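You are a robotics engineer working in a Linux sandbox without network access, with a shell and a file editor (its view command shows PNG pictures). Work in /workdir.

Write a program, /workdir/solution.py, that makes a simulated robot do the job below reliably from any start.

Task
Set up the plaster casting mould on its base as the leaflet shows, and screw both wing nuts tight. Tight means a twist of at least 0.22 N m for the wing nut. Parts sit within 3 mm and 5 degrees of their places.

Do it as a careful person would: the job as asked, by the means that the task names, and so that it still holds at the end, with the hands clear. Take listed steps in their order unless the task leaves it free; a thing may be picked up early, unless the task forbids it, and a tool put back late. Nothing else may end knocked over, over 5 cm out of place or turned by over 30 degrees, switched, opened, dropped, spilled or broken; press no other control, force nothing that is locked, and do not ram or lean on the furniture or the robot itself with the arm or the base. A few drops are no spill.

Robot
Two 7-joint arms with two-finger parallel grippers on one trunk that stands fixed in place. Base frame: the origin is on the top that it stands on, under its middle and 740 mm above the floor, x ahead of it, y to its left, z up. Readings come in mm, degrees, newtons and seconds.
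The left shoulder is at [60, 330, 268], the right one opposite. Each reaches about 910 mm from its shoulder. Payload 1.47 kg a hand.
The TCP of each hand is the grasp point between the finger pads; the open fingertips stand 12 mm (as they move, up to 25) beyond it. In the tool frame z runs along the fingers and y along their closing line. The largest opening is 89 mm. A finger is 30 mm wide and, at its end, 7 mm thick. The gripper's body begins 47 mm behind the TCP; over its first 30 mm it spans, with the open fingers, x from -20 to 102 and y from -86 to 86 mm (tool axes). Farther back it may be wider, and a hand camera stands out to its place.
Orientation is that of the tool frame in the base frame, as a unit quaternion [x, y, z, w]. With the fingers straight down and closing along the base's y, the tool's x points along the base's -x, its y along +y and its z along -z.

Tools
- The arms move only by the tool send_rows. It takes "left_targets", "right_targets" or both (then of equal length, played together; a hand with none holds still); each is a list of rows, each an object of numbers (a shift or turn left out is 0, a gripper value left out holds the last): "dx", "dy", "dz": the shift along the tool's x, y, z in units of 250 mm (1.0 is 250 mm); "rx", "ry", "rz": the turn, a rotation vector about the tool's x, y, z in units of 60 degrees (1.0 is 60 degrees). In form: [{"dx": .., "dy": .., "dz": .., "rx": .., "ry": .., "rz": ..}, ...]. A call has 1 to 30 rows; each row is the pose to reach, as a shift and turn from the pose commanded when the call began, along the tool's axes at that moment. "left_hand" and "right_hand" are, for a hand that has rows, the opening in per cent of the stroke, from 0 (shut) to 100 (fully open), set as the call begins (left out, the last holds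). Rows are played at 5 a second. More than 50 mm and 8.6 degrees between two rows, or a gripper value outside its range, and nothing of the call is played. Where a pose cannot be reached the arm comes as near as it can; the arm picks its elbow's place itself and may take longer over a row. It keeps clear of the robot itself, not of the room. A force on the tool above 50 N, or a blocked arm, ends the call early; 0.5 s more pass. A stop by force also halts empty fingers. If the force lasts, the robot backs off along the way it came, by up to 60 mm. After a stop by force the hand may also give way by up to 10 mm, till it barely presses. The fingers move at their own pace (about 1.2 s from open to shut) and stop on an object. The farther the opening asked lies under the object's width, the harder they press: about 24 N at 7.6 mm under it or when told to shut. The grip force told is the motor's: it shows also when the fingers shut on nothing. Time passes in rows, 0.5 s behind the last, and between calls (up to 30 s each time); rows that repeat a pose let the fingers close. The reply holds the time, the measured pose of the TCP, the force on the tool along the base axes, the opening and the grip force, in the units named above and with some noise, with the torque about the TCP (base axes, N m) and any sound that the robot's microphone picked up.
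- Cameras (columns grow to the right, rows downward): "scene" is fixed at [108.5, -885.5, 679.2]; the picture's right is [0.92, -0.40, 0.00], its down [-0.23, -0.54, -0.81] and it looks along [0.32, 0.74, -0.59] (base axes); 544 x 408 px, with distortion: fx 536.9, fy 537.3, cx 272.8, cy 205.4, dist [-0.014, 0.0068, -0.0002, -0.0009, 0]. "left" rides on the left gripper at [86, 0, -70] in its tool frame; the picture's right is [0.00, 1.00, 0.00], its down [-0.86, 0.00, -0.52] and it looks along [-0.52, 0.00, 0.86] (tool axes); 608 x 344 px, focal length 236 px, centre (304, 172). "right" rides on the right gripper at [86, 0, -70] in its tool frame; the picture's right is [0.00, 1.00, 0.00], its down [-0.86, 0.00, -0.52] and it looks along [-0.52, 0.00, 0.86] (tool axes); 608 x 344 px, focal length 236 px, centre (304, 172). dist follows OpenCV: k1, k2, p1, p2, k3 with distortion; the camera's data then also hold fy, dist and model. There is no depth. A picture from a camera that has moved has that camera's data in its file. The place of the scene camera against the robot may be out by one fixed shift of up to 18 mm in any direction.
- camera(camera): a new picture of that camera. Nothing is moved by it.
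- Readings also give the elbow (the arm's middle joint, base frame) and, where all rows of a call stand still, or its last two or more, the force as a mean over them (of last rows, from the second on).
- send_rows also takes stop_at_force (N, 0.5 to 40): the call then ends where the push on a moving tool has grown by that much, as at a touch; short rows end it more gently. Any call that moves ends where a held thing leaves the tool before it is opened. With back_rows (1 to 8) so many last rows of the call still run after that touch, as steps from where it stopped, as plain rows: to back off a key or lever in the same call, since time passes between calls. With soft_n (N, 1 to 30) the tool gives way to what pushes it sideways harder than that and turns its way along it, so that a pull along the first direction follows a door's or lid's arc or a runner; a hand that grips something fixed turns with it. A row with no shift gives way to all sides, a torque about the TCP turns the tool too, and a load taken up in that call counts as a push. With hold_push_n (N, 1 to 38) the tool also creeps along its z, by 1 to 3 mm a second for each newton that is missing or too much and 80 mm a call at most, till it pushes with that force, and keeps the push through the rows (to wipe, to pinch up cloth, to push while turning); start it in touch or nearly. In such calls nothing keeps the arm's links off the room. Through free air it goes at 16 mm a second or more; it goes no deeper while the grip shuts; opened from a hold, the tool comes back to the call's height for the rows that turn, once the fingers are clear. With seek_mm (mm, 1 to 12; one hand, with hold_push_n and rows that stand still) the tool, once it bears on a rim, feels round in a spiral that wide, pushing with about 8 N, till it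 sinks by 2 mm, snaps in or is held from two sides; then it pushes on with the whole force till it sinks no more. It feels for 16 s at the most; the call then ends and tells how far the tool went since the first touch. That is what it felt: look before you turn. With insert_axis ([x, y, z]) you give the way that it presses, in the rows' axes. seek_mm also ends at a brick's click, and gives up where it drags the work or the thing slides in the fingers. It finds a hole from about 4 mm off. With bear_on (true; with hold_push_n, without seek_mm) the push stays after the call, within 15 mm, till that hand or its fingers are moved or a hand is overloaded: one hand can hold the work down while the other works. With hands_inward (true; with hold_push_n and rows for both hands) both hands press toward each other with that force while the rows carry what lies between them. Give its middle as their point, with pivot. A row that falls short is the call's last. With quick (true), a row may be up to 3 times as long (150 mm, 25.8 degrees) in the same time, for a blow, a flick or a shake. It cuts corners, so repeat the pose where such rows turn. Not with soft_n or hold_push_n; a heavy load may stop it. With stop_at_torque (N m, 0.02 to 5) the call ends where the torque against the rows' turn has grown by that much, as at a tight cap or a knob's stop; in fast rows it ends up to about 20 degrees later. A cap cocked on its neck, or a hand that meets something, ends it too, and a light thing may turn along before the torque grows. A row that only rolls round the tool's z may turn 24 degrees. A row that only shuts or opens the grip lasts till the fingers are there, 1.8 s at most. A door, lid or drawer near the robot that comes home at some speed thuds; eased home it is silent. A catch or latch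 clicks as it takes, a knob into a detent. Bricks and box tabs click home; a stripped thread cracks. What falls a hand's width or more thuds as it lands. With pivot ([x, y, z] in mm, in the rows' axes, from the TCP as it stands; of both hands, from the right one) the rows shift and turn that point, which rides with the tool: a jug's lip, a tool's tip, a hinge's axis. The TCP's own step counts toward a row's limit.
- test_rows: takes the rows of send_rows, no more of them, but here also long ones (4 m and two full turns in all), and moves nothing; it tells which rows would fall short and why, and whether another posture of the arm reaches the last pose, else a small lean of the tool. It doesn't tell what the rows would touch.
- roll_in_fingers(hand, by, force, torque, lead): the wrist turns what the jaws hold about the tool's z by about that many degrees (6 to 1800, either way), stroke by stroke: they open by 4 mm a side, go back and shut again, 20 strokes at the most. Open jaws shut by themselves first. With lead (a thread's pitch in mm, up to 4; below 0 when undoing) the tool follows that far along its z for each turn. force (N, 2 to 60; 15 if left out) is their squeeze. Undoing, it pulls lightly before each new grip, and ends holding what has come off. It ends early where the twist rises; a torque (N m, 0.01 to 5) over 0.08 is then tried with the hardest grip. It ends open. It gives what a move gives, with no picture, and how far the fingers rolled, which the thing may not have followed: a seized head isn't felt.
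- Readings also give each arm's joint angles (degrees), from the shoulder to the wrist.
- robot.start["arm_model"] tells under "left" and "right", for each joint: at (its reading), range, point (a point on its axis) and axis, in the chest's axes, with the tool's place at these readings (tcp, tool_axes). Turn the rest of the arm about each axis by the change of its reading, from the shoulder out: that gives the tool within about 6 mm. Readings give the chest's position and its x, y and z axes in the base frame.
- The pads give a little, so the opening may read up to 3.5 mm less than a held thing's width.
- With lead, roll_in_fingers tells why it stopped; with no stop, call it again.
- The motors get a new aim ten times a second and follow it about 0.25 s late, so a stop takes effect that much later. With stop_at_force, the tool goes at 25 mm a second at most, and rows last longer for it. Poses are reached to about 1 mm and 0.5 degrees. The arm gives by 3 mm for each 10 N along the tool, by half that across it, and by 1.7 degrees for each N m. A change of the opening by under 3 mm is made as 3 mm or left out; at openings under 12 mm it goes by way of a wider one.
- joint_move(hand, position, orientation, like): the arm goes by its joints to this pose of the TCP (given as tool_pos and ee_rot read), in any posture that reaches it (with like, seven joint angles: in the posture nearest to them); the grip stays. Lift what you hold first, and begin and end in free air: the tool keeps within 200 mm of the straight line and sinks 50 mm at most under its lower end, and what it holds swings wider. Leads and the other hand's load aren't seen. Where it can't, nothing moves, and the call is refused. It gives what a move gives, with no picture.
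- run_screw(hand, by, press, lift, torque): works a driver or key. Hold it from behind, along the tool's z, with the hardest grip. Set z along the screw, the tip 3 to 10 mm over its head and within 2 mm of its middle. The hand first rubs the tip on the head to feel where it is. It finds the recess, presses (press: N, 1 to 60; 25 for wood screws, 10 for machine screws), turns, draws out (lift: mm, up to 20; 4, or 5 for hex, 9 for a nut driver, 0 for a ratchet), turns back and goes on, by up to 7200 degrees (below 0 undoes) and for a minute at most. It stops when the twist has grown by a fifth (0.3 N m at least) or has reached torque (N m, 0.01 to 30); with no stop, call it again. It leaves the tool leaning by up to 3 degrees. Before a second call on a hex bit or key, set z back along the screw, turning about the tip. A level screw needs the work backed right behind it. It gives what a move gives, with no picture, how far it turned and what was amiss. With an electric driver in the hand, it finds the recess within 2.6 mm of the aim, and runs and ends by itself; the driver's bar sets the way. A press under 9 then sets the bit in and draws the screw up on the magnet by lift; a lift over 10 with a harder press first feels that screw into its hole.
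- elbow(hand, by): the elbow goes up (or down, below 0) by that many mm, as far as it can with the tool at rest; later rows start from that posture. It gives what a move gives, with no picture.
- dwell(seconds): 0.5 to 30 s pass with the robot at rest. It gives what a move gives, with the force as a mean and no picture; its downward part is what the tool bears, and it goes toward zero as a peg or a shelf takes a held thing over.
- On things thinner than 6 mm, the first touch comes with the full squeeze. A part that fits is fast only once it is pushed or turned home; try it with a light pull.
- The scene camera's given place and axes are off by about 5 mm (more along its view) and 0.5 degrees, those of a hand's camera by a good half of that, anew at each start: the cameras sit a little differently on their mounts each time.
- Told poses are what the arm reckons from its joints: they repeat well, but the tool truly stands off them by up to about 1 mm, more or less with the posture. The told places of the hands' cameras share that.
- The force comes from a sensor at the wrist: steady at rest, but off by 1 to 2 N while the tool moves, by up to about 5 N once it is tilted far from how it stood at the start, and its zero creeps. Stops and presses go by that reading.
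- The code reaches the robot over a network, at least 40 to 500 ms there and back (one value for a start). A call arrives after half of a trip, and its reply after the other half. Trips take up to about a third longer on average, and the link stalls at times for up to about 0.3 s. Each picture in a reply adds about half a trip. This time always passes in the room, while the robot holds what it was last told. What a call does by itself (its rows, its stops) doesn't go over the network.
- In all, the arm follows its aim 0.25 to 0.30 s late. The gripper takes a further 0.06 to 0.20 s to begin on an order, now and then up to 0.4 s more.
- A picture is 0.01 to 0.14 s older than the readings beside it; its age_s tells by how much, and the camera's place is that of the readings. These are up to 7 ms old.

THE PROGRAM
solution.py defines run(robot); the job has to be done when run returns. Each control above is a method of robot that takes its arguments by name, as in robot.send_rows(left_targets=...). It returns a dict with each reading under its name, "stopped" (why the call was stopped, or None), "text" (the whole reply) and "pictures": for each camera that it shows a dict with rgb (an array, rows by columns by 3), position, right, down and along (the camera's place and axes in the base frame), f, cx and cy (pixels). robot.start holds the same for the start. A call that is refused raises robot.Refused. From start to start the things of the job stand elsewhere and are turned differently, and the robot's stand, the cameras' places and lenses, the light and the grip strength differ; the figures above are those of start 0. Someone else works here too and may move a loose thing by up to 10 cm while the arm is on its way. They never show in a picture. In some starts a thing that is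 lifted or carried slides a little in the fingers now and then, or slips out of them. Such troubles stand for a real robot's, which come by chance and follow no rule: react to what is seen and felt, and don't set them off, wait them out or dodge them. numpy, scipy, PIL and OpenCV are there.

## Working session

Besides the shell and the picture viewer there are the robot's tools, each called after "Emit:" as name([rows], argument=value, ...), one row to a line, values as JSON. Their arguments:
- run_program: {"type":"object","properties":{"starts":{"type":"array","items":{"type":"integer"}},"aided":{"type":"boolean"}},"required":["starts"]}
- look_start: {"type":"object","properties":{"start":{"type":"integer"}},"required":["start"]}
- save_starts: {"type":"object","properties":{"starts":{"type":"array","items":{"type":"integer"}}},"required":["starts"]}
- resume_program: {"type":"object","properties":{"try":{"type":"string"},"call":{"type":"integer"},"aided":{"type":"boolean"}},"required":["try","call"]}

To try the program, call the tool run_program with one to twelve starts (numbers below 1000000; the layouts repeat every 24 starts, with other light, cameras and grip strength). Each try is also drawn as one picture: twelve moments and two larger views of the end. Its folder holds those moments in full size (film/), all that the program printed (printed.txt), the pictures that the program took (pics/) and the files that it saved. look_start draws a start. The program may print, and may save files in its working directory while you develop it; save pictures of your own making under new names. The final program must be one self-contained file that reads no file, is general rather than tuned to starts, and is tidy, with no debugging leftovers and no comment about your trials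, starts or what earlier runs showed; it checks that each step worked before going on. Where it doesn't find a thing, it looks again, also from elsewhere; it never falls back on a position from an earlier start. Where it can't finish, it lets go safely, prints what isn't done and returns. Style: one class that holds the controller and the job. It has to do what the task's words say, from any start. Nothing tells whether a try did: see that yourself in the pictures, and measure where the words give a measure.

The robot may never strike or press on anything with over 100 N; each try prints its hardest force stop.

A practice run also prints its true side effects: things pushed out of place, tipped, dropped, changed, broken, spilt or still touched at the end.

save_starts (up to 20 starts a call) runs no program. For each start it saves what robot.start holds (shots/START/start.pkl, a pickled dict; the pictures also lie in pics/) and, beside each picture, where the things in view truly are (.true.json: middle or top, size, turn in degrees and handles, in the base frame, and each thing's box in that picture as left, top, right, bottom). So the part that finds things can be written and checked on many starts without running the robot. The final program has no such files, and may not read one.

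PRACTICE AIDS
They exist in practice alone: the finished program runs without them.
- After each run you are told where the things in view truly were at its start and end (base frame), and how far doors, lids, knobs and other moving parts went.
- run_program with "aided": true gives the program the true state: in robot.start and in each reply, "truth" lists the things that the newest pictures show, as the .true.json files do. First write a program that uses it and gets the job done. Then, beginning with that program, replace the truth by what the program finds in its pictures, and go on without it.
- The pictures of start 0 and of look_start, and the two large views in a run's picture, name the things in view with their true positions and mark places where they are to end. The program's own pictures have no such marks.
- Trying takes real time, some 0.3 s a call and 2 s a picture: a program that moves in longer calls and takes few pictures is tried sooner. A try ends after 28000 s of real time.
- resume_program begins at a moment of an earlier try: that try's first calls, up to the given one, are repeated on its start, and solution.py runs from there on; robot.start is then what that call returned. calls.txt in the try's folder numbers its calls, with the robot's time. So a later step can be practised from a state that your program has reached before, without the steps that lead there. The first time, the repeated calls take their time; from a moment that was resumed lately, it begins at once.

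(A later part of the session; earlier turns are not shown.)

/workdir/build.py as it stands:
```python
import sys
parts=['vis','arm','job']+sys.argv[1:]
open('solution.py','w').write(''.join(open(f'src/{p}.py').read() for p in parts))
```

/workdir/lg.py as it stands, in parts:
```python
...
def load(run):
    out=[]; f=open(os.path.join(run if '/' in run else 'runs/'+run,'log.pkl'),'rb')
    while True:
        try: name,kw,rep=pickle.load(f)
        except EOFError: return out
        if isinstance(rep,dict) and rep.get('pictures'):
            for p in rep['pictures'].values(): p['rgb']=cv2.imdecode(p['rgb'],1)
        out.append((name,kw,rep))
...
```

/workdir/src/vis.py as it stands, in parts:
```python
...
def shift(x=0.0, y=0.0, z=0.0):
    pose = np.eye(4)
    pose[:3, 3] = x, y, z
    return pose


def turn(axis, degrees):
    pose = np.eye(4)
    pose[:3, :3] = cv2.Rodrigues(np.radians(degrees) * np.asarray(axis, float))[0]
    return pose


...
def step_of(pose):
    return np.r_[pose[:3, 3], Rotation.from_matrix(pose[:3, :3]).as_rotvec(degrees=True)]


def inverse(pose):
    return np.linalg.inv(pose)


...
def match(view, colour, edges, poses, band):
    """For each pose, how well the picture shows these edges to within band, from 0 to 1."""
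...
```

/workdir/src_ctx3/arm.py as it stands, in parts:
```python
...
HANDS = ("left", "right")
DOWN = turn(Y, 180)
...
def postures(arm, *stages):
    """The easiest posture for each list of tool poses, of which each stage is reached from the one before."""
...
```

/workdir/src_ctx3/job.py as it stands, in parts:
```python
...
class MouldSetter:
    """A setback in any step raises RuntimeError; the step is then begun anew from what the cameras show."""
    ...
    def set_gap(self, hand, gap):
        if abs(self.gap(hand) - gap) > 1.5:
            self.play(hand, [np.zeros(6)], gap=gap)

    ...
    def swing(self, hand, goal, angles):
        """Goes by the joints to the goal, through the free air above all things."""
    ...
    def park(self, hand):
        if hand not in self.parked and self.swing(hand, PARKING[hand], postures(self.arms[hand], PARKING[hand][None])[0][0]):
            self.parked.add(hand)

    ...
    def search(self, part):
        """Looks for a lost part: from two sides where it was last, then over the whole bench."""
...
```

```bash
cd /workdir; sed -n 128,142p runs/017_start1/calls.txt | cut -c1-220; sed -n 102,108p runs/017_start12/calls.txt | cut -c1-220; grep -n "peck" runs/017_start1/log.txt | head -8; grep -n "peck" runs/017_start12/log.txt | head -6; cat lib0.py | head -60
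```

```text
128 281.9 s send_rows
129 285.5 s send_rows
130 287.1 s send_rows
131 289.1 s send_rows
132 292.6 s joint_move
133 292.8 s camera
134 298.8 s send_rows
135 299.0 s camera
136 300.9 s send_rows
137 302.7 s send_rows
138 303.7 s send_rows
139 303.9 s camera
140 305.6 s send_rows
141 307.4 s send_rows
142 308.4 s send_rows
102 203.7 s camera
103 209.4 s send_rows
104 209.5 s camera
105 211.3 s send_rows
106 214.8 s send_rows
107 215.6 s send_rows
108 215.7 s camera
24:#48 peck [0 0] short 0.1 [1.6, -1.5, 1.4]
45:#72 peck [0 0] short 2.5 [-1.5, -1.4, -3.1]
60:#91 peck [0 0] short 23.7 [-0.2, 0.1, 0.4]
64:#95 peck [ 0 -1] short 23.6 [-0.6, 0.1, 0.7]
68:#99 peck [0 1] short -0.4 [1.8, 0.0, 1.7]
83:#118 peck [0 0] short -0.3 [0.5, -2.6, 0.5]
98:#137 peck [0 0] short 23.3 [-0.2, 0.3, 0.6]
102:#141 peck [ 0 -1] short 23.2 [-0.4, 0.4, 0.8]
24:#49 peck [0 0] short 3.5 [-0.1, -0.6, -0.7]
39:#68 peck [0 0] short 1.2 [-0.1, 0.9, -1.1]
54:#87 peck [0 0] short -0.5 [-0.2, 1.0, 0.5]
69:#106 peck [0 0] short 2.9 [0.9, 0.3, -0.8]
73:#110 peck [ 0 -1] short 23.6 [0.1, 0.0, 0.2]
77:#114 peck [0 1] short 2.8 [1.3, -0.2, -0.7]
import numpy as np, cv2, pickle, json
from scipy.spatial.transform import Rotation as Rot

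def down(yaw):
    """fingers down; yaw 0: tool x = -base x"""
    return Rot.from_euler('z', yaw, degrees=True).as_matrix() @ np.diag([-1., 1, -1])

CAM_P = np.array([86., 0, -70])
CAM_R = np.array([[0, 1, 0], [-0.8557, 0, -0.5175], [-0.5175, 0, 0.8557]]).T

class Base:
    def __init__(s, robot):
        s.r = robot; s.last = robot.start
        s.cmd = {h: s.pose(h) for h in ('left', 'right')}
        s.n = 0
    def pose(s, h):
        return np.array(s.last[h + '_tool_pos'], float), Rot.from_quat(s.last[h + '_ee_rot']).as_matrix()
    def rows(s, h, p, R, step=45, ang=8):
        p0, R0 = s.cmd[h]
        d = R0.T @ (np.asarray(p, float) - p0); rv = Rot.from_matrix(R0.T @ R).as_rotvec(degrees=True)
        n = int(max(1, np.ceil(np.linalg.norm(d) / step), np.ceil(np.linalg.norm(rv) / ang)))
        return [dict(zip(('dx', 'dy', 'dz', 'rx', 'ry', 'rz'), map(float, list(d * k / n / 250) + list(rv * k / n / 60)))) for k in range(1, n + 1)]
    def go(s, h, p, R, grip=None, step=45, ang=8, **kw):
        rows = s.rows(h, p, R, step, ang)
        a = {h + '_targets': rows}
        if grip is not None: a[h + '_hand'] = grip
        s.last = s.r.send_rows(**a, **kw)
        s.cmd[h] = (np.asarray(p, float), R)
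        pm, Rm = s.pose(h)
        if np.linalg.norm(pm-p)>3 or Rot.from_matrix(Rm.T @ R).magnitude()>0.03: s.cmd[h]=(pm,Rm); print(s.last['text'][-400:])
        print('go', h, np.round(p, 1), 'err', np.round(pm - p, 1), round(np.degrees(Rot.from_matrix(Rm.T @ R).magnitude()), 2), s.last['stopped'], s.last['t'], s.last[h + '_joint angles'], list(s.last.get('pictures', {})))
        return s.last
    def snap(s, h, name):
        r = s.r.camera(camera=h)
        pic = r['pictures'][h]
        pickle.dump({'pic': pic, 'r': {k: v for k, v in r.items() if k != 'pictures'}}, open(name + '.pkl', 'wb'))
        return pic
    def look(s, h, target, direction, dist, xhint):
        a = np.array(direction, float); a /= np.linalg.norm(a)
        dn = np.array(xhint, float); dn -= a * (dn @ a); dn /= np.linalg.norm(dn)
        C = np.array([np.cross(dn, a), dn, a]).T
        R = C @ CAM_R.T
        R = Rot.from_matrix(R).as_matrix()
        return np.array(target) - a * dist - R @ CAM_P, R

    def fk(s, h, q):
        m = s.r.start['arm_model'][h] if 'arm_model' in s.r.start else None
        R = np.eye(3); t = np.array([0, 0, 268.]); P = []; A = []
        for p, a, q0, qq in zip(m['point'], m['axis'], m['at'], q):
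            p = np.array(p); a = np.array(a) / np.linalg.norm(a)
            P.append(R @ p + t); A.append(R @ a)
            Ri = cv2.Rodrigues(a * np.radians(qq - q0))[0]
            t = R @ (p - Ri @ p) + t; R = R @ Ri
        return np.array(P), np.array(A), R @ np.array(m['tcp']) + t, R @ np.array(m['tool_axes']).T
    def ik(s, h, p, R):
        sg = -1 if h == 'left' else 1
        sh = np.array([60, 330 if h == 'left' else -330])
        w = np.array(p) - R[:, 2] * 220
        phi = np.degrees(np.arctan2(w[1] - sh[1], w[0] - sh[0]))
        psi = np.degrees(np.arctan2(-R[1, 0], -R[0, 0]))
```

```bash
cd /workdir; cat > solution.py <<'EOF'
import numpy as np
def run(robot):
    r=robot.start
    h='left' if r['left_finger_gap']<60 else 'right'
    def show(r):
        print(r['t'],r[h+'_tool_pos'],r[h+'_wrist_force'],r['stopped'],[l for l in r['text'].split('\n') if not l.startswith(('left','right','chest','t:'))])
    def truth():
        for t in robot.camera(camera=h)['truth']:
            if ('mould' in t['name'] and 'leaf' not in t['name']) or ('long' in t['name'] and t['centre'][0]<380): print('   ',t['name'],t['centre'],t['yaw'],t['tilt'])
    show(r); truth()
    r=robot.send_rows(**{h+'_targets':[{}]*3},hold_push_n=10,seek_mm=3); show(r); truth()
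    r=robot.send_rows(**{h+'_targets':[{}]*3},hold_push_n=10,seek_mm=3); show(r); truth()
EOF
```

```text
(no output)
```

Emit:
resume_program(try="017_start1", call=137, aided=true)

```text
start 1: the program ran to its end; ended at 331 s after 5 calls; force stops 0; side effects: cast long0 is still touched; picture: runs/018_start1/film.png
truly, at the start (base frame, mm): mould base middle [209.0, -118.0, 44.0], turned 14.0 degrees; pink bead mould middle [404.0, 217.0, 10.0], turned -93.0 degrees; blue dentil mould middle [116.0, 84.0, 10.0], turned -173.0 degrees; long board middle [417.0, -115.0, 31.0], turned -90.0 degrees; long board middle [457.0, -115.0, 31.0], turned -90.0 degrees; long board middle [497.0, -115.0, 31.0], turned -90.0 degrees; end board middle [280.0, -304.0, 28.0], turned 0.0 degrees; clamp block middle [345.0, -404.0, 27.0], turned 148.0 degrees; end board middle [280.0, -346.0, 28.0], turned 0.0 degrees; clamp block middle [520.0, -378.0, 27.0], turned -121.0 degrees; wing nut middle [445.0, 72.0, 8.0], turned -58.0 degrees; wing nut middle [387.0, 34.0, 8.0], turned 163.0 degrees; mould leaflet middle [624.0, -115.0, 133.0], turned -90.0 degrees
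truly, at the end (base frame, mm): mould base middle [210.0, -116.0, 44.0], turned 13.0 degrees; pink bead mould middle [204.0, -89.0, 28.0], turned -167.0 degrees; blue dentil mould middle [217.0, -144.0, 28.0], turned 13.0 degrees; long board middle [223.0, -173.0, 38.0], turned 14.0 degrees; long board middle [197.0, -60.0, 38.0], turned 13.0 degrees; long board middle [210.0, -117.0, 38.0], turned 13.0 degrees; end board middle [280.0, -304.0, 28.0], turned 0.0 degrees; clamp block middle [345.0, -404.0, 27.0], turned 148.0 degrees; end board middle [280.0, -346.0, 28.0], turned 0.0 degrees; clamp block middle [520.0, -378.0, 27.0], turned -121.0 degrees; wing nut middle [445.0, 72.0, 8.0], turned -58.0 degrees; wing nut middle [387.0, 34.0, 8.0], turned 163.0 degrees; mould leaflet middle [624.0, -115.0, 133.0], turned -90.0 degrees
302.7 [222.6, -173.3, 91.4] [-0.2, 0.3, 0.6] stopped in row 5 (left hand): the force on the tool changed by as much as was asked; the commanded pose now lies on the row's line, as far along as the tool got ["stopped in row 5 (left hand): the force on the tool changed by as much as was asked; the commanded pose now lies on the row's line, as far along as the tool got"]
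    mould base [210.0, -117.0, 44.0] 14.0 0
    pink bead mould [203.0, -89.0, 28.0] -166.0 0
    blue dentil mould [217.0, -146.0, 28.0] 14.0 0
    long board [223.0, -173.0, 61.0] 13.0 0
    long board [196.0, -60.0, 38.0] 14.0 0
    long board [209.0, -117.0, 38.0] 14.0 0
312.5 [226.1, -173.2, 69.6] [-0.2, 0.3, 0.6] stopped in row 3 (left hand): it sank and bears again, or is held from two sides; the commanded pose is now the measured one ['the left tool went since the first touch: [3.6, 0.8, -21.4]', 'stopped in row 3 (left hand): it sank and bears again, or is held from two sides; the commanded pose is now the measured one']
    mould base [210.0, -117.0, 44.0] 14.0 0
    pink bead mould [204.0, -89.0, 28.0] -166.0 0
    blue dentil mould [217.0, -145.0, 28.0] 14.0 0
    long board [228.0, -173.0, 40.0] 13.0 2
    long board [196.0, -60.0, 38.0] 14.0 0
    long board [209.0, -117.0, 38.0] 14.0 0
330.3 [222.3, -174.3, 66.1] [3.4, 2.6, 6.4] None ['the left tool went since the first touch: [-4.1, -0.3, -3.4]']
    mould base [210.0, -116.0, 44.0] 13.0 0
    pink bead mould [204.0, -89.0, 28.0] -167.0 0
    blue dentil mould [217.0, -144.0, 28.0] 13.0 0
    long board [223.0, -173.0, 38.0] 14.0 1
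    long board [197.0, -60.0, 38.0] 13.0 0
    long board [210.0, -117.0, 38.0] 13.0 0
```

Emit:
resume_program(try="017_start12", call=106, aided=true)

```text
start 12: the program ran to its end; ended at 249 s after 5 calls; force stops 0; side effects: cast long1 is still touched; picture: runs/019_start12/film.png
truly, at the start (base frame, mm): mould base middle [238.0, -119.0, 44.0], turned -95.0 degrees; pink bead mould middle [278.0, 67.0, 10.0], turned -2.0 degrees; blue dentil mould middle [225.0, 188.0, 10.0], turned 167.0 degrees; long board middle [417.0, -115.0, 31.0], turned -90.0 degrees; long board middle [457.0, -115.0, 31.0], turned -90.0 degrees; long board middle [497.0, -115.0, 31.0], turned -90.0 degrees; end board middle [280.0, -304.0, 28.0], turned 0.0 degrees; clamp block middle [379.0, -397.0, 27.0], turned 124.0 degrees; end board middle [280.0, -346.0, 28.0], turned 0.0 degrees; clamp block middle [452.0, -249.0, 27.0], turned 163.0 degrees; wing nut middle [484.0, 117.0, 8.0], turned 160.0 degrees; wing nut middle [419.0, 33.0, 8.0], turned 124.0 degrees; mould leaflet middle [624.0, -115.0, 133.0], turned -90.0 degrees
truly, at the end (base frame, mm): mould base middle [238.0, -117.0, 44.0], turned -91.0 degrees; pink bead mould middle [210.0, -117.0, 28.0], turned -91.0 degrees; blue dentil mould middle [267.0, -118.0, 28.0], turned -91.0 degrees; long board middle [417.0, -115.0, 31.0], turned -90.0 degrees; long board middle [179.0, -117.0, 38.0], turned -91.0 degrees; long board middle [238.0, -117.0, 38.0], turned 89.0 degrees; end board middle [280.0, -304.0, 28.0], turned 0.0 degrees; clamp block middle [379.0, -397.0, 27.0], turned 124.0 degrees; end board middle [280.0, -346.0, 28.0], turned 0.0 degrees; clamp block middle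 [452.0, -249.0, 27.0], turned 163.0 degrees; wing nut middle [484.0, 117.0, 8.0], turned 160.0 degrees; wing nut middle [419.0, 33.0, 8.0], turned 124.0 degrees; dimmer knob middle [320.0, 344.0, 7.0], turned -90.0 degrees; dimmer knob middle [260.0, 344.0, 7.0], turned -90.0 degrees; dimmer knob middle [320.0, 290.0, 7.0], turned -90.0 degrees; dimmer knob middle [260.0, 290.0, 7.0], turned -90.0 degrees
214.8 [180.2, -113.1, 69.8] [0.9, 0.3, -0.8] stopped in row 15 (right hand): the force on the tool changed by as much as was asked; the commanded pose now lies on the row's line, as far along as the tool got ["stopped in row 15 (right hand): the force on the tool changed by as much as was asked; the commanded pose now lies on the row's line, as far along as the tool got"]
    mould base [238.0, -119.0, 44.0] -95.0 0
    pink bead mould [209.0, -117.0, 28.0] -95.0 0
    blue dentil mould [268.0, -122.0, 28.0] -95.0 0
    long board [180.0, -113.0, 41.0] -95.0 0
    long board [239.0, -119.0, 38.0] 85.0 0
232.3 [179.3, -115.0, 65.4] [6.7, 0.8, 7.8] None ['the right tool went since the first touch: [-0.9, -2.0, -0.8]']
    mould base [239.0, -119.0, 44.0] -94.0 0
    pink bead mould [210.0, -117.0, 28.0] -94.0 0
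    blue dentil mould [267.0, -121.0, 28.0] -95.0 0
    long board [180.0, -115.0, 38.0] -94.0 1
    long board [239.0, -119.0, 38.0] 86.0 0
249.2 [178.5, -116.9, 64.7] [6.3, 2.3, 6.7] None ['the right tool went since the first touch: [-0.8, -1.9, -0.7]']
    mould base [238.0, -117.0, 44.0] -91.0 0
    pink bead mould [210.0, -117.0, 28.0] -91.0 0
    blue dentil mould [267.0, -118.0, 28.0] -91.0 0
    long board [179.0, -117.0, 38.0] -91.0 1
    long board [238.0, -117.0, 38.0] 89.0 0
```

```bash
cd /workdir; cat > solution.py <<'EOF'
import numpy as np
def run(robot):
    r=robot.start
    h='left' if r['left_finger_gap']<60 else 'right'
    def show(r):
        print(r['t'],r[h+'_tool_pos'],r[h+'_wrist_force'],r['stopped'],[l for l in r['text'].split('\n') if not l.startswith(('left','right','chest','t:'))])
    def truth():
        for t in robot.camera(camera=h)['truth']:
            if ('mould' in t['name'] and 'leaf' not in t['name']) or ('long' in t['name'] and t['centre'][0]<380): print('   ',t['name'],t['centre'],t['yaw'],t['tilt'],end='')
        print()
    show(r); truth()
    for amp in (1.2,2.0):
        k=np.arange(1,25)
        rows=[dict(dx=float(amp*np.sin(2*np.pi*i/24)/250),dy=float(amp*np.sin(2*np.pi*i/8)/250)) for i in k]
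        r=robot.send_rows(**{h+'_targets':rows+[{}]*2},hold_push_n=4,insert_axis=[0,0,1]); show(r); truth()
EOF
```

```text
(no output)
```

Emit:
resume_program(try="017_start1", call=137, aided=true)

```text
start 1: the program ran to its end; ended at 316 s after 5 calls; force stops 0; side effects: cast long0 is still touched; picture: runs/020_start1/film.png
truly, at the start (base frame, mm): mould base middle [209.0, -118.0, 44.0], turned 14.0 degrees; pink bead mould middle [404.0, 217.0, 10.0], turned -93.0 degrees; blue dentil mould middle [116.0, 84.0, 10.0], turned -173.0 degrees; long board middle [417.0, -115.0, 31.0], turned -90.0 degrees; long board middle [457.0, -115.0, 31.0], turned -90.0 degrees; long board middle [497.0, -115.0, 31.0], turned -90.0 degrees; end board middle [280.0, -304.0, 28.0], turned 0.0 degrees; clamp block middle [345.0, -404.0, 27.0], turned 148.0 degrees; end board middle [280.0, -346.0, 28.0], turned 0.0 degrees; clamp block middle [520.0, -378.0, 27.0], turned -121.0 degrees; wing nut middle [445.0, 72.0, 8.0], turned -58.0 degrees; wing nut middle [387.0, 34.0, 8.0], turned 163.0 degrees; mould leaflet middle [624.0, -115.0, 133.0], turned -90.0 degrees
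truly, at the end (base frame, mm): mould base middle [210.0, -117.0, 44.0], turned 14.0 degrees; pink bead mould middle [203.0, -89.0, 28.0], turned -166.0 degrees; blue dentil mould middle [217.0, -146.0, 27.0], turned 14.0 degrees; long board middle [222.0, -173.0, 61.0], turned 13.0 degrees; long board middle [196.0, -60.0, 38.0], turned 14.0 degrees; long board middle [209.0, -117.0, 38.0], turned 14.0 degrees; end board middle [280.0, -304.0, 28.0], turned 0.0 degrees; clamp block middle [345.0, -404.0, 27.0], turned 148.0 degrees; end board middle [280.0, -346.0, 28.0], turned 0.0 degrees; clamp block middle [520.0, -378.0, 27.0], turned -121.0 degrees; wing nut middle [445.0, 72.0, 8.0], turned -58.0 degrees; wing nut middle [387.0, 34.0, 8.0], turned 163.0 degrees; mould leaflet middle [624.0, -115.0, 133.0], turned -90.0 degrees
302.7 [222.6, -173.3, 91.4] [-0.2, 0.3, 0.6] stopped in row 5 (left hand): the force on the tool changed by as much as was asked; the commanded pose now lies on the row's line, as far along as the tool got ["stopped in row 5 (left hand): the force on the tool changed by as much as was asked; the commanded pose now lies on the row's line, as far along as the tool got"]
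    mould base [210.0, -117.0, 44.0] 14.0 0    pink bead mould [203.0, -89.0, 28.0] -166.0 0    blue dentil mould [217.0, -146.0, 28.0] 14.0 0    long board [223.0, -173.0, 61.0] 13.0 0    long board [196.0, -60.0, 38.0] 14.0 0    long board [209.0, -117.0, 38.0] 14.0 0
309.1 [222.4, -173.6, 91.3] [0.6, -0.1, 3.3] None []
    mould base [210.0, -117.0, 44.0] 14.0 0    pink bead mould [203.0, -89.0, 28.0] -166.0 0    blue dentil mould [217.0, -146.0, 27.0] 14.0 0    long board [223.0, -174.0, 61.0] 13.0 0    long board [196.0, -60.0, 38.0] 14.0 0    long board [209.0, -117.0, 38.0] 14.0 0
315.5 [220.5, -173.2, 91.0] [-1.4, -0.2, 3.6] None []
    mould base [210.0, -117.0, 44.0] 14.0 0    pink bead mould [203.0, -89.0, 28.0] -166.0 0    blue dentil mould [217.0, -146.0, 27.0] 14.0 0    long board [221.0, -173.0, 61.0] 13.0 0    long board [196.0, -60.0, 38.0] 14.0 0    long board [209.0, -117.0, 38.0] 14.0 0
```

Emit:
resume_program(try="017_start5", call=107, aided=true)

```text
start 5: the program ran to its end; ended at 252 s after 5 calls; force stops 0; side effects: cast long0 is still touched; picture: runs/021_start5/film.png
truly, at the start (base frame, mm): mould base middle [235.0, -200.0, 44.0], turned -88.0 degrees; pink bead mould middle [363.0, -12.0, 10.0], turned -6.0 degrees; blue dentil mould middle [129.0, 84.0, 10.0], turned 176.0 degrees; long board middle [417.0, -215.0, 31.0], turned -90.0 degrees; long board middle [457.0, -215.0, 31.0], turned -90.0 degrees; long board middle [497.0, -215.0, 31.0], turned -90.0 degrees; end board middle [280.0, -404.0, 28.0], turned 0.0 degrees; clamp block middle [390.0, -363.0, 27.0], turned 96.0 degrees; end board middle [280.0, -446.0, 28.0], turned 0.0 degrees; clamp block middle [461.0, -434.0, 27.0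], turned 93.0 degrees; wing nut middle [489.0, -59.0, 8.0], turned 47.0 degrees; wing nut middle [372.0, -112.0, 8.0], turned -156.0 degrees; mould leaflet middle [627.0, -222.0, 133.0], turned -90.0 degrees; dimmer knob middle [320.0, 190.0, 7.0], turned -90.0 degrees; dimmer knob middle [260.0, 190.0, 7.0], turned -90.0 degrees
truly, at the end (base frame, mm): mould base middle [235.0, -201.0, 44.0], turned -88.0 degrees; pink bead mould middle [206.0, -201.0, 28.0], turned 92.0 degrees; blue dentil mould middle [265.0, -199.0, 28.0], turned 92.0 degrees; long board middle [235.0, -200.0, 38.0], turned 92.0 degrees; long board middle [457.0, -215.0, 31.0], turned -90.0 degrees; long board middle [497.0, -215.0, 31.0], turned -90.0 degrees; end board middle [280.0, -404.0, 28.0], turned 0.0 degrees; clamp block middle [390.0, -363.0, 27.0], turned 96.0 degrees; end board middle [280.0, -446.0, 28.0], turned 0.0 degrees; clamp block middle [461.0, -434.0, 27.0], turned 93.0 degrees; wing nut middle [489.0, -59.0, 8.0], turned 47.0 degrees; wing nut middle [372.0, -112.0, 8.0], turned -156.0 degrees; mould leaflet middle [627.0, -222.0, 133.0], turned -90.0 degrees; dimmer knob middle [260.0, 190.0, 7.0], turned -90.0 degrees; dimmer knob middle [320.0, 190.0, 7.0], turned -90.0 degrees; dimmer knob middle [260.0, 244.0, 7.0], turned -90.0 degrees
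239.2 [235.1, -198.9, 78.6] [0.3, -0.2, -0.7] None []
    mould base [235.0, -200.0, 44.0] -88.0 0    pink bead mould [206.0, -201.0, 28.0] 92.0 0    blue dentil mould [265.0, -198.0, 28.0] 92.0 0    long board [235.0, -200.0, 49.0] 92.0 0
245.5 [235.2, -199.4, 66.6] [-0.4, 1.7, 4.2] None []
    mould base [235.0, -200.0, 44.0] -88.0 0    pink bead mould [206.0, -201.0, 28.0] 92.0 0    blue dentil mould [265.0, -198.0, 28.0] 92.0 0    long board [235.0, -200.0, 37.0] 92.0 0
251.9 [235.4, -199.5, 66.5] [0.4, 0.8, 2.9] None []
    mould base [235.0, -201.0, 44.0] -88.0 0    pink bead mould [206.0, -201.0, 28.0] 92.0 0    blue dentil mould [265.0, -199.0, 28.0] 92.0 0    long board [235.0, -200.0, 38.0] 92.0 0
```

```bash
cd /workdir
cat > src/x_reach.py <<'EOF'
def run(robot):
    job=MouldSetter(robot)
    def test(hand,goal,n=30):
        way=step_of(inverse(job.aim[hand])@goal)
        rows=[dict(zip(("dx","dy","dz","rx","ry","rz"),(s/np.repeat([250,60],3)).tolist())) for s in np.linspace(way/n,way,n)]
        r=robot.test_rows(**{hand+'_targets':rows})
        return r
    first=True
    for pk in (shift(260,-560,330)@turn(Z,130)@DOWN, shift(480,-640,330)@turn(Z,143)@DOWN, shift(200,-850,330)@turn(Z,105)@DOWN):
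        print('PARK',pk[:3,3],job.swing('right',pk,postures(job.arms['right'],pk[None])[0][0]),job.reading['right_elbow'],job.reading['right_joint angles'])
        for az in (90,60,35):
            d=np.array([np.cos(np.radians(az)),np.sin(np.radians(az)),0]); S=np.array([60,-330,0])
            for yaw in (az+180,az+90):
                g=shift(*(S+d*330+(0,0,210)))@turn(Z,yaw)@DOWN
                if not job.swing('left',g,postures(job.arms['left'],g[None])[0][0]): print('no',az,yaw); continue
                for z in (210,100):
                    r=test('left',shift(*(-d*240+(0,0,z-210)))@g)
                    if first: print(r); first=False
                    print(az,yaw-az,z,r['text'][:200].replace('\n',' '))
EOF
python build.py x_reach
```

```text
(no output)
```

Emit:
run_program(starts=[5])

```text
start 5: the program ran to its end; ended at 74 s after 55 calls; force stops 0; side effects: none; picture: runs/022_start5/film.png
truly, at the start (base frame, mm): mould base middle [235.0, -200.0, 44.0], turned -88.0 degrees; pink bead mould middle [363.0, -12.0, 10.0], turned -6.0 degrees; blue dentil mould middle [129.0, 84.0, 10.0], turned 176.0 degrees; long board middle [417.0, -215.0, 31.0], turned -90.0 degrees; long board middle [457.0, -215.0, 31.0], turned -90.0 degrees; long board middle [497.0, -215.0, 31.0], turned -90.0 degrees; end board middle [280.0, -404.0, 28.0], turned 0.0 degrees; clamp block middle [390.0, -363.0, 27.0], turned 96.0 degrees; end board middle [280.0, -446.0, 28.0], turned 0.0 degrees; clamp block middle [461.0, -434.0, 27.0], turned 93.0 degrees; wing nut middle [489.0, -59.0, 8.0], turned 47.0 degrees; wing nut middle [372.0, -112.0, 8.0], turned -156.0 degrees; mould leaflet middle [627.0, -222.0, 133.0], turned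 -90.0 degrees; dimmer knob middle [320.0, 190.0, 7.0], turned -90.0 degrees; dimmer knob middle [260.0, 190.0, 7.0], turned -90.0 degrees
truly, at the end (base frame, mm): mould base middle [235.0, -200.0, 44.0], turned -88.0 degrees; pink bead mould middle [363.0, -12.0, 10.0], turned -6.0 degrees; blue dentil mould middle [129.0, 84.0, 10.0], turned 176.0 degrees; long board middle [417.0, -215.0, 31.0], turned -90.0 degrees; long board middle [457.0, -215.0, 31.0], turned -90.0 degrees; long board middle [497.0, -215.0, 31.0], turned -90.0 degrees; end board middle [280.0, -404.0, 28.0], turned 0.0 degrees; clamp block middle [390.0, -363.0, 27.0], turned 96.0 degrees; end board middle [280.0, -446.0, 28.0], turned 0.0 degrees; clamp block middle [461.0, -434.0, 27.0], turned 93.0 degrees; wing nut middle [489.0, -59.0, 8.0], turned 47.0 degrees; wing nut middle [372.0, -112.0, 8.0], turned -156.0 degrees; mould leaflet middle [627.0, -222.0, 133.0], turned -90.0 degrees; dimmer knob middle [320.0, 190.0, 7.0], turned -90.0 degrees; dimmer knob middle [260.0, 190.0, 7.0], turned -90.0 degrees; dimmer knob middle [320.0, 244.0, 7.0], turned -90.0 degrees
he arm would meet the other arm; short by 8.0 mm and 0.0 degrees; no clear posture reaches the 
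35 90 100 left hand would fall short: row 18, 19, 20, 21, 22, 23, 24, 25, 26, 27, 28, 29, 30 (row 18: the arm would meet the other arm; short by 6.0 mm and 0.0 degrees; no clear posture reaches the last pose fr
PARK [ 200. -850.  330.] True [91.1, -436.9, 543.9] [-72.5, 11.9, -2.6, 85.7, 0.6, 82.2, -0.3]
90 180 210 left hand would fall short: row 17, 18, 19, 20, 21, 22, 23, 24, 25, 26, 27, 28, 29, 30 (row 17: joint 1, 7 at its end (1 is at the shoulder); short by 4.0 mm and 0.0 degrees; no clear posture reaches 
90 180 100 left hand would fall short: row 1, 2, 3, 4, 5, 6, 7, 8, 9, 10, 11, 12, 13, 14, 15, 16, 17, 18, 19, 20, 21, 22, 23, 24, 25, 26, 27, 28, 29, 30 (row 1: the arm would meet the robot's body; short by 9.0 
no 90 180
60 180 210 left hand would fall short: row 24, 25, 26, 27, 28, 29, 30 (row 24: the arm would meet the other arm; short by 6.0 mm and 0.0 degrees; no clear posture reaches the last pose from here)
60 180 100 left hand would fall short: row 24, 25, 26, 27, 28, 29, 30 (row 24: the arm would meet the other arm; short by 9.0 mm and 0.0 degrees; no clear posture reaches the last pose from here; it does with th
60 90 210 left hand would fall short: row 20, 21, 22, 23, 24, 25, 26, 27, 28, 29, 30 (row 20: the arm would meet the other arm; short by 7.0 mm and 0.0 degrees; no clear posture reaches the last pose from here)
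60 90 100 left hand would fall short: row 23, 24, 25, 26, 27, 28, 29, 30 (row 23: the arm would meet the other arm; short by 9.0 mm and 0.0 degrees; no clear posture reaches the last pose from here)
35 180 210 left hand would fall short: row 19, 20, 21, 22, 23, 24, 25, 26, 27, 28, 29, 30 (row 19: the arm would meet the other arm; short by 11.0 mm and 0.0 degrees; no clear posture reaches the last pose from 
35 180 100 left hand would fall short: row 18, 19, 20, 21, 22, 23, 24, 25, 26, 27, 28, 29, 30 (row 18: the arm would meet the other arm; short by 6.0 mm and 0.0 degrees; no clear posture reaches the last pose fr
35 90 210 left hand would fall short: row 15, 16, 17, 18, 19, 20, 21, 22, 23, 24, 25, 26, 27, 28, 29, 30 (row 15: the arm would meet the other arm; short by 8.0 mm and 0.0 degrees; no clear posture reaches the 
35 90 100 left hand would fall short: row 19, 20, 21, 22, 23, 24, 25, 26, 27, 28, 29, 30 (row 19: the arm would meet the other arm; short by 4.0 mm and 0.0 degrees; no clear posture reaches the last pose from h
```

```bash
cd /workdir; python - <<'EOF'
import re
for l in open('runs/022_start5/printed.txt'):
    m=re.match(r'(\d+ \d+ \d+) .*\(row (\d+): ([^;]*);',l)
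    print('%s r=%d %s'%(m.group(1),330-8*int(m.group(2)),m.group(3)) if m else l[:400].strip())
EOF
python - <<'EOF'
import json,glob,numpy as np,pickle
out=[]
for s in range(24):
    T=json.load(open(glob.glob('/workdir/shots/%d/**/*scene*.true.json'%s,recursive=True)[0]))
    T=T if isinstance(T,list) else T.get('things',T)
    b=[t for t in T if t['name']=='mould base']
    if not b: print(s,'none'); continue
    b=b[0]; c=np.array(b['centre'][:2]); d=113*np.array([np.cos(np.radians(b['yaw'])),np.sin(np.radians(b['yaw']))])
    row='%d base %s yaw %d'%(s,c,b['yaw'])
    for p in sorted((c+d,c-d),key=lambda p:np.linalg.norm(p-(60,-330))):
        v=p-(60,-330); row+=' | %s rR %d az %d rL %d'%(p.round(),np.linalg.norm(v),np.degrees(np.arctan2(v[1],v[0])),np.linalg.norm(p-(60,330)))
    print(row)
st=pickle.load(open('/workdir/shots/0/start.pkl','rb')); m=st['arm_model']['right']
for k in m: print(k,m[k])
EOF
```

```text
PARK [ 260. -560.  330.] True [-19.0, -240.0, 540.1] [-48.8, -34.0, -0.2, 130.8, 0.1, 83.2, 0.9]
{'stopped': None, 'text': 'left hand would fall short: row 16, 17, 18, 19, 20, 21, 22, 23, 24, 25, 26, 27, 28, 29, 30 (row 16: the arm would meet the other arm; short by 8.0 mm and 0.0 degrees; no clear posture reaches the last pose from here)', 'left hand would fall short': 'row 16, 17, 18, 19, 20, 21, 22, 23, 24, 25, 26, 27, 28, 29, 30 (row 16: the arm would meet the other arm; short by 8.0 mm a
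90 180 210 r=202 the arm would meet the other arm
90 180 100 r=322 the arm would meet the robot's body
90 90 210 r=202 the arm would meet the other arm
90 90 100 r=202 the arm would meet the other arm
60 180 210 r=194 the arm would meet the other arm
60 180 100 r=186 the arm would meet the other arm
60 90 210 r=218 the arm would meet the other arm
60 90 100 r=194 the arm would meet the other arm
35 180 210 r=186 the arm would meet the other arm
35 180 100 r=186 the arm would meet the other arm
35 90 210 r=218 the arm would meet the other arm
35 90 100 r=202 the arm would meet the other arm
PARK [ 480. -640.  330.] True [134.9, -388.9, 550.0] [-40.9, 8.6, 4.8, 89.8, -0.5, 81.7, 0.9]
90 180 210 r=194 joint 1, 7 at its end (1 is at the shoulder)
90 180 100 r=322 the arm would meet the robot's body
90 90 210 r=178 the arm would meet the other arm
90 90 100 r=154 the arm would meet the other arm
60 180 210 r=194 the arm would meet the other arm
60 180 100 r=186 the arm would meet the other arm
60 90 210 r=218 the arm would meet the other arm
60 90 100 r=202 the arm would meet the other arm
35 180 210 r=186 the arm would meet the other arm
35 180 100 r=178 the arm would meet the other arm
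35 90 210 r=210 the arm would meet the other arm
35 90 100 r=186 the arm would meet the other arm
PARK [ 200. -850.  330.] True [91.1, -436.9, 543.9] [-72.5, 11.9, -2.6, 85.7, 0.6, 82.2, -0.3]
90 180 210 r=194 joint 1, 7 at its end (1 is at the shoulder)
90 180 100 r=322 the arm would meet the robot's body
no 90 180
60 180 210 r=138 the arm would meet the other arm
60 180 100 r=138 the arm would meet the other arm
60 90 210 r=170 the arm would meet the other arm
60 90 100 r=146 the arm would meet the other arm
35 180 210 r=178 the arm would meet the other arm
35 180 100 r=186 the arm would meet the other arm
35 90 210 r=210 the arm would meet the other arm
35 90 100 r=178 the arm would meet the other arm
0 base [ 244. -127.] yaw -79 | [ 266. -238.] rR 225 az 24 rL 603 | [222. -16.] rR 353 az 62 rL 382
1 base [ 209. -118.] yaw 14 | [  99. -145.] rR 188 az 77 rL 476 | [319. -91.] rR 352 az 42 rL 493
2 base [ 239. -112.] yaw -88 | [ 243. -225.] rR 210 az 29 rL 584 | [235.   1.] rR 374 az 62 rL 372
3 base [ 257. -120.] yaw -175 | [ 144. -130.] rR 217 az 67 rL 467 | [ 370. -110.] rR 379 az 35 rL 538
4 base [ 208. -146.] yaw -14 | [  98. -119.] rR 214 az 79 rL 450 | [ 318. -173.] rR 301 az 31 rL 565
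5 base [ 235. -200.] yaw -88 | [ 239. -313.] rR 179 az 5 rL 667 | [231. -87.] rR 297 az 54 rL 450
6 base [224. -51.] yaw -22 | [119.  -9.] rR 326 az 79 rL 343 | [329. -93.] rR 358 az 41 rL 501
7 base [ 237. -166.] yaw -87 | [ 243. -279.] rR 189 az 15 rL 635 | [231. -53.] rR 325 az 58 rL 419
8 base [ 273. -283.] yaw -91 | [ 271. -396.] rR 221 az -17 rL 756 | [ 275. -170.] rR 267 az 36 rL 544
9 base [ 219. -106.] yaw 163 | [111. -73.] rR 262 az 78 rL 406 | [ 327. -139.] rR 328 az 35 rL 539
10 base [ 272. -316.] yaw -87 | [ 278. -429.] rR 239 az -24 rL 789 | [ 266. -203.] rR 241 az 31 rL 571
11 base [218. -80.] yaw -10 | [107. -60.] rR 273 az 80 rL 393 | [ 329. -100.] rR 354 az 40 rL 507
12 base [ 238. -119.] yaw -95 | [ 228. -232.] rR 194 az 30 rL 586 | [248.  -6.] rR 374 az 59 rL 385
13 base [ 257. -169.] yaw 109 | [ 294. -276.] rR 239 az 13 rL 649 | [220. -62.] rR 312 az 59 rL 423
14 base [ 294. -255.] yaw -92 | [ 290. -368.] rR 233 az -9 rL 734 | [ 298. -142.] rR 303 az 38 rL 528
15 base [ 222. -137.] yaw -177 | [ 109. -143.] rR 193 az 75 rL 475 | [ 335. -131.] rR 339 az 35 rL 536
16 base [ 226. -114.] yaw 179 | [ 113. -112.] rR 224 az 76 rL 445 | [ 339. -116.] rR 351 az 37 rL 526
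17 base [ 269. -321.] yaw -94 | [ 261. -434.] rR 226 az -27 rL 789 | [ 277. -208.] rR 248 az 29 rL 580
18 base [ 208. -114.] yaw 6 | [  96. -126.] rR 207 az 80 rL 457 | [ 320. -102.] rR 345 az 41 rL 504
19 base [ 247. -122.] yaw -75 | [ 276. -231.] rR 237 az 24 rL 601 | [218. -13.] rR 354 az 63 rL 377
20 base [ 282. -174.] yaw -79 | [ 304. -285.] rR 247 az 10 rL 661 | [260. -63.] rR 333 az 53 rL 441
21 base [ 254. -193.] yaw -92 | [ 250. -306.] rR 191 az 7 rL 663 | [258. -80.] rR 318 az 51 rL 455
22 base [ 207. -118.] yaw 82 | [ 191. -230.] rR 165 az 37 rL 575 | [223.  -6.] rR 362 az 63 rL 373
23 base [ 246. -102.] yaw 164 | [137. -71.] rR 270 az 73 rL 408 | [ 355. -133.] rR 354 az 33 rL 548
at [-68.08, -19.27, 33.44, 119.75, 10.76, 76.74, 141.32]
range [[-175.0, 175.0], [-116.0, 118.0], [-175.0, 175.0], [-3.0, 181.0], [-175.0, 175.0], [-95.0, 178.0], [-175.0, 175.0]]
point [[60.0, -330.0, 0.0], [60.0, -330.0, 0.0], [23.9, -240.3, 276.6], [66.2, -267.9, 291.1], [349.3, -475.6, 286.6], [349.3, -475.6, 286.6], [408.6, -523.1, 189.6]]
axis [[0.0, 0.0, 1.0], [0.9277, 0.3733, 0.0], [-0.1232, 0.3061, 0.944], [0.5799, 0.7941, -0.1819], [0.7603, -0.6077, -0.2294], [0.6243, 0.7812, -0.0001], [-0.0002, 0.0, -1.0]]
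slides [False, False, False, False, False, False, False]
tcp [408.6, -523.1, 39.8]
tool_axes [[-1.0, -0.0008, 0.0002], [-0.0008, 1.0, 0.0], [-0.0002, 0.0, -1.0]]
```

```bash
cd /workdir; ls runs/022_start5/film | head -20; python - <<'EOF'
import cv2,glob,numpy as np
fs=sorted(glob.glob('/workdir/runs/022_start5/film/*'))
ims=[cv2.resize(cv2.imread(f),(640,480)) for f in (fs[0],fs[5],fs[10],)]
ims+= [cv2.resize(cv2.imread(glob.glob('/workdir/shots/%d/**/*scene*.png'%s,recursive=True)[0]),(640,480)) for s in (1,8,22)]
cv2.imwrite('/workdir/v/a.png',np.vstack([np.hstack(ims[:3]),np.hstack(ims[3:])]))
EOF
```

```text
00_0s.png
01_6s.png
02_13s.png
03_18s.png
04_24s.png
05_32s.png
06_44s.png
07_49s.png
08_57s.png
09_64s.png
10_70s.png
11_74s.png
```

View /workdir/v/a.png

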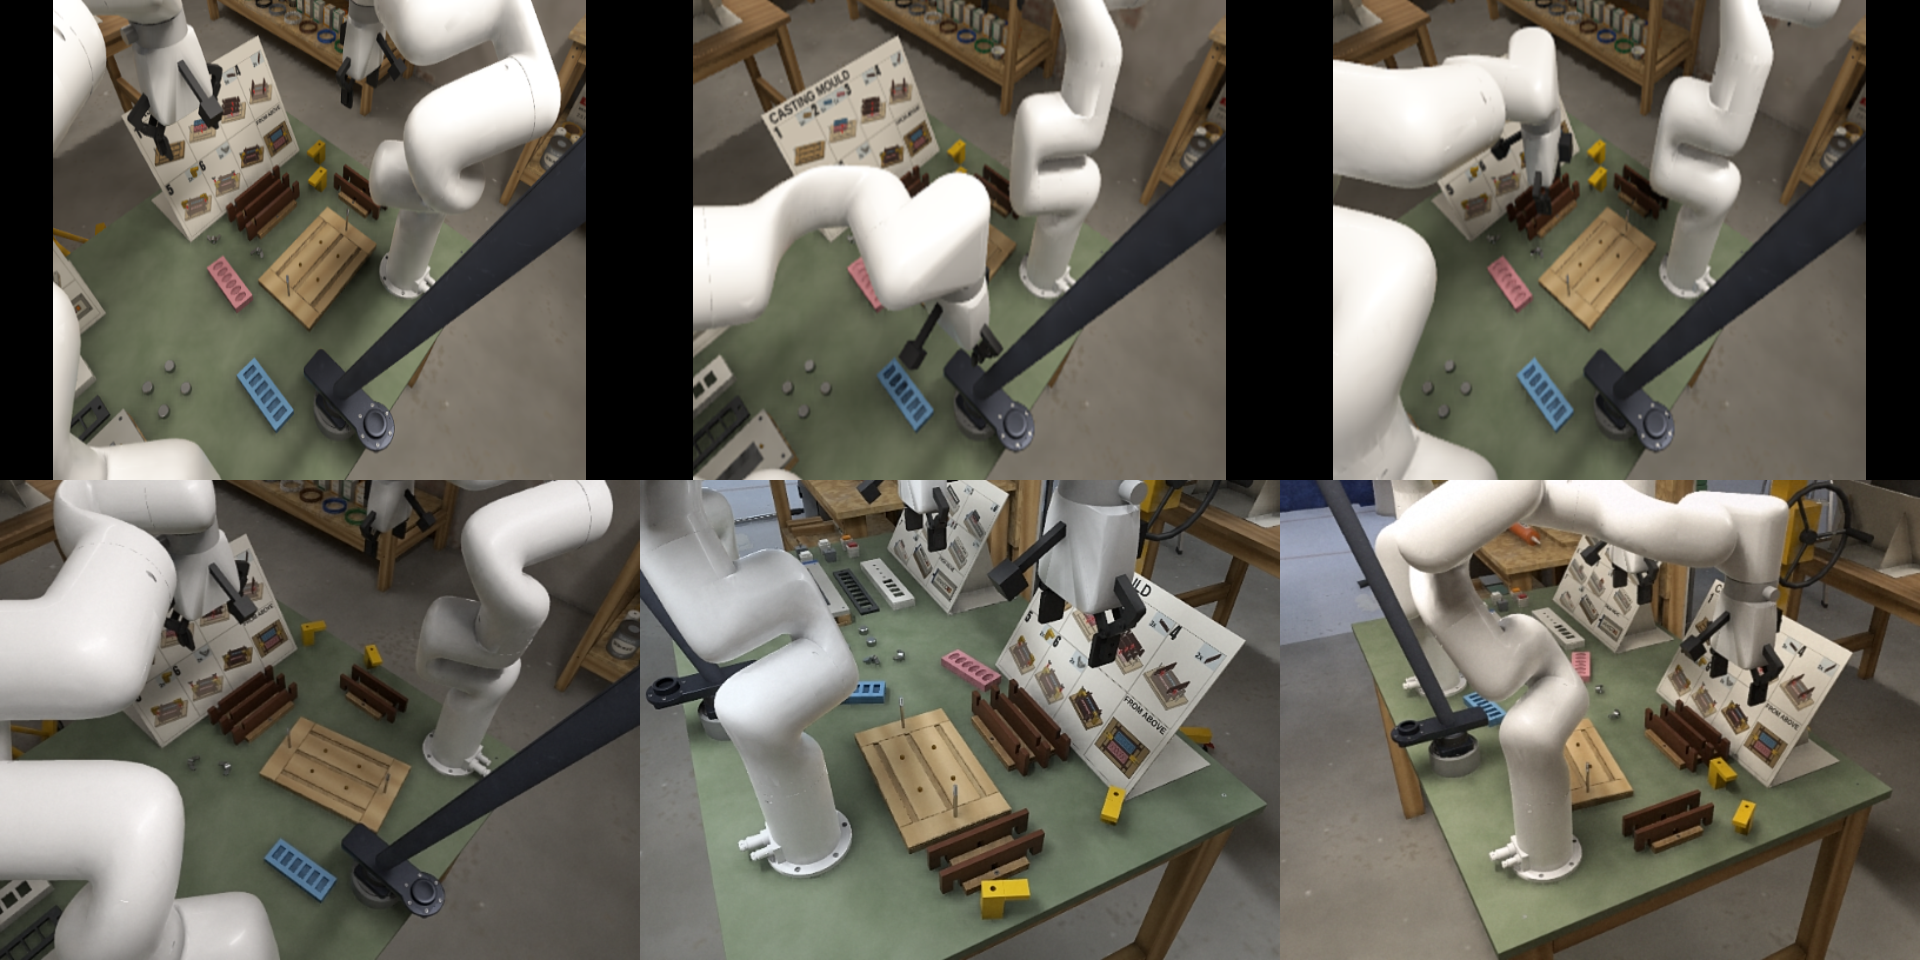

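```bash
cd /workdir; cat > src/x_reach.py <<'EOF'
import re
def run(robot):
    job=MouldSetter(robot)
    def test(hand,steps):
        rows=[dict(zip(("dx","dy","dz","rx","ry","rz"),(np.array(s)/np.repeat([250,60],3)).tolist())) for s in steps]
        t=robot.test_rows(**{hand+'_targets':rows})['text']
        m=re.search(r'\(row (\d+): ([^;]*);',t)
        return (int(m.group(1)),m.group(2)[-22:]) if m else (99,'')
    S=np.array([60,-330,0])
    studs=[(191,-230),(239,-313),(243,-279),(228,-232),(99,-145),(96,-126),(271,-396)]
    def trial(hand,studs):
        for p in studs:
            az=np.degrees(np.arctan2(p[1]+330,p[0]-60))
            ok=False
            for yaw in (az+180,az+150,az+210):
                g=shift(*p,190)@turn(Z,yaw)@DOWN
                a,st=postures(job.arms[hand],g[None])
                if job.swing(hand,g,a[0]): ok=True; break
            if not ok: print(hand,p,'refused',st); continue
            res=[test(hand,[[0,0,30*k,0,0,0] for k in (1,2,3)]+[[0,0,90,0,0,s*d] for d in range(10,171,10)]) for s in (1,-1)]
            print(hand,p,'yaw',round(yaw-az),'strain',st.round(1),[((k-4)*10,w) for k,w in res],np.round(job.reading[hand+'_joint angles']))
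    for h in HANDS: job.set_gap(h,46)
    job.park('left'); trial('right',studs)
    for j1,r in ((-85,450),(-130,420)):
        job.park('left')
        pk=shift(*(S+(0,0,330)))@turn(Z,j1)@shift(r)@turn(Z,180)@DOWN
        print('PARK',j1,job.swing('right',pk,postures(job.arms['right'],pk[None])[0][0]),job.reading['right_joint angles'])
        trial('left',studs[:-1])
EOF
python build.py x_reach
```

```text
(no output)
```

Emit:
run_program(starts=[5], aided=true)

```text
start 5: the program ran to its end; ended at 77 s after 80 calls; force stops 0; side effects: none; picture: runs/023_start5/film.png
truly, at the start (base frame, mm): mould base middle [235.0, -200.0, 44.0], turned -88.0 degrees; pink bead mould middle [363.0, -12.0, 10.0], turned -6.0 degrees; blue dentil mould middle [129.0, 84.0, 10.0], turned 176.0 degrees; long board middle [417.0, -215.0, 31.0], turned -90.0 degrees; long board middle [457.0, -215.0, 31.0], turned -90.0 degrees; long board middle [497.0, -215.0, 31.0], turned -90.0 degrees; end board middle [280.0, -404.0, 28.0], turned 0.0 degrees; clamp block middle [390.0, -363.0, 27.0], turned 96.0 degrees; end board middle [280.0, -446.0, 28.0], turned 0.0 degrees; clamp block middle [461.0, -434.0, 27.0], turned 93.0 degrees; wing nut middle [489.0, -59.0, 8.0], turned 47.0 degrees; wing nut middle [372.0, -112.0, 8.0], turned -156.0 degrees; mould leaflet middle [627.0, -222.0, 133.0], turned -90.0 degrees; dimmer knob middle [320.0, 190.0, 7.0], turned -90.0 degrees; dimmer knob middle [260.0, 190.0, 7.0], turned -90.0 degrees
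truly, at the end (base frame, mm): mould base middle [235.0, -200.0, 44.0], turned -88.0 degrees; pink bead mould middle [363.0, -12.0, 10.0], turned -6.0 degrees; blue dentil mould middle [129.0, 84.0, 10.0], turned 176.0 degrees; long board middle [417.0, -215.0, 31.0], turned -90.0 degrees; long board middle [457.0, -215.0, 31.0], turned -90.0 degrees; long board middle [497.0, -215.0, 31.0], turned -90.0 degrees; end board middle [280.0, -404.0, 28.0], turned 0.0 degrees; clamp block middle [390.0, -363.0, 27.0], turned 96.0 degrees; end board middle [280.0, -446.0, 28.0], turned 0.0 degrees; clamp block middle [461.0, -434.0, 27.0], turned 93.0 degrees; wing nut middle [489.0, -59.0, 8.0], turned 47.0 degrees; wing nut middle [372.0, -112.0, 8.0], turned -156.0 degrees; dimmer knob middle [260.0, 190.0, 7.0], turned -90.0 degrees; dimmer knob middle [320.0, 190.0, 7.0], turned -90.0 degrees; dimmer knob middle [260.0, 244.0, 7.0], turned -90.0 degrees
right (191, -230) yaw 180 strain [0.2] [(140, '(1 is at the shoulder)'), (150, " meet the robot's body")] [ 38. -72.  -0. 170.  -0.  82.  -0.]
right (239, -313) yaw 180 strain [0.1] [(950, ''), (950, '')] [  5. -66.   0. 168.   0.  78.  -0.]
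right (243, -279) yaw 180 strain [0.] [(950, ''), (950, '')] [ 15. -63.   0. 167.   0.  76.  -0.]
right (228, -232) yaw 180 strain [0.] [(950, ''), (950, '')] [ 30. -61.   1. 167.   0.  74.  -0.]
right (99, -145) yaw 180 strain [0.] [(950, ''), (950, '')] [ 77. -63.   1. 168.   1.  76.  -1.]
right (96, -126) yaw 180 strain [0.] [(950, ''), (950, '')] [ 78. -57.   1. 165.   1.  72.  -1.]
right (271, -396) yaw 180 strain [0.] [(950, ''), (950, '')] [-17. -53.  -0. 164.  -0.  69.   0.]
PARK -85 True [-85.9, -5.6, 1.0, 106.4, -0.2, 79.3, 0.1]
left (191, -230) refused [2.51319909e-05]
left (239, -313) refused [0.38694607]
left (243, -279) yaw 150 strain [0.] [(950, ''), (130, 'uld meet the other arm')] [72. 35.  1. 75. -1. 70. 59.]
left (228, -232) yaw 180 strain [0.] [(950, ''), (100, " meet the robot's body")] [ 73.  24.   0.  91.  -0.  65. 104.]
left (99, -145) yaw 180 strain [0.1] [(950, ''), (40, " meet the robot's body")] [ 84.   3.   1. 120.  -0.  57. 164.]
left (96, -126) yaw 180 strain [0.5] [(950, ''), (40, " meet the robot's body")] [ 84.   0.   2. 124.  -0.  56. 166.]
PARK -130 True [-125.8, -11.6, -3.9, 112.4, -0.6, 79.2, 0.6]
left (191, -230) yaw 180 strain [0.] [(160, 'uld meet the other arm'), (90, " meet the robot's body")] [ 76.  22.   2.  94.  -1.  64. 114.]
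left (239, -313) yaw 180 strain [0.4] [(950, ''), (100, 'uld meet the other arm')] [74. 44.  0. 60. -0. 76. 80.]
left (243, -279) yaw 180 strain [0.] [(950, ''), (110, " meet the robot's body")] [74. 35. -2. 74.  1. 71. 88.]
left (228, -232) yaw 180 strain [0.] [(950, ''), (100, " meet the robot's body")] [ 73.  24.   0.  92.   0.  64. 104.]
left (99, -145) yaw 180 strain [0.1] [(950, ''), (40, " meet the robot's body")] [ 84.   4.   1. 119.   0.  57. 163.]
left (96, -126) yaw 180 strain [0.5] [(950, ''), (40, " meet the robot's body")] [ 84.   0.   1. 123.   0.  56. 165.]
```

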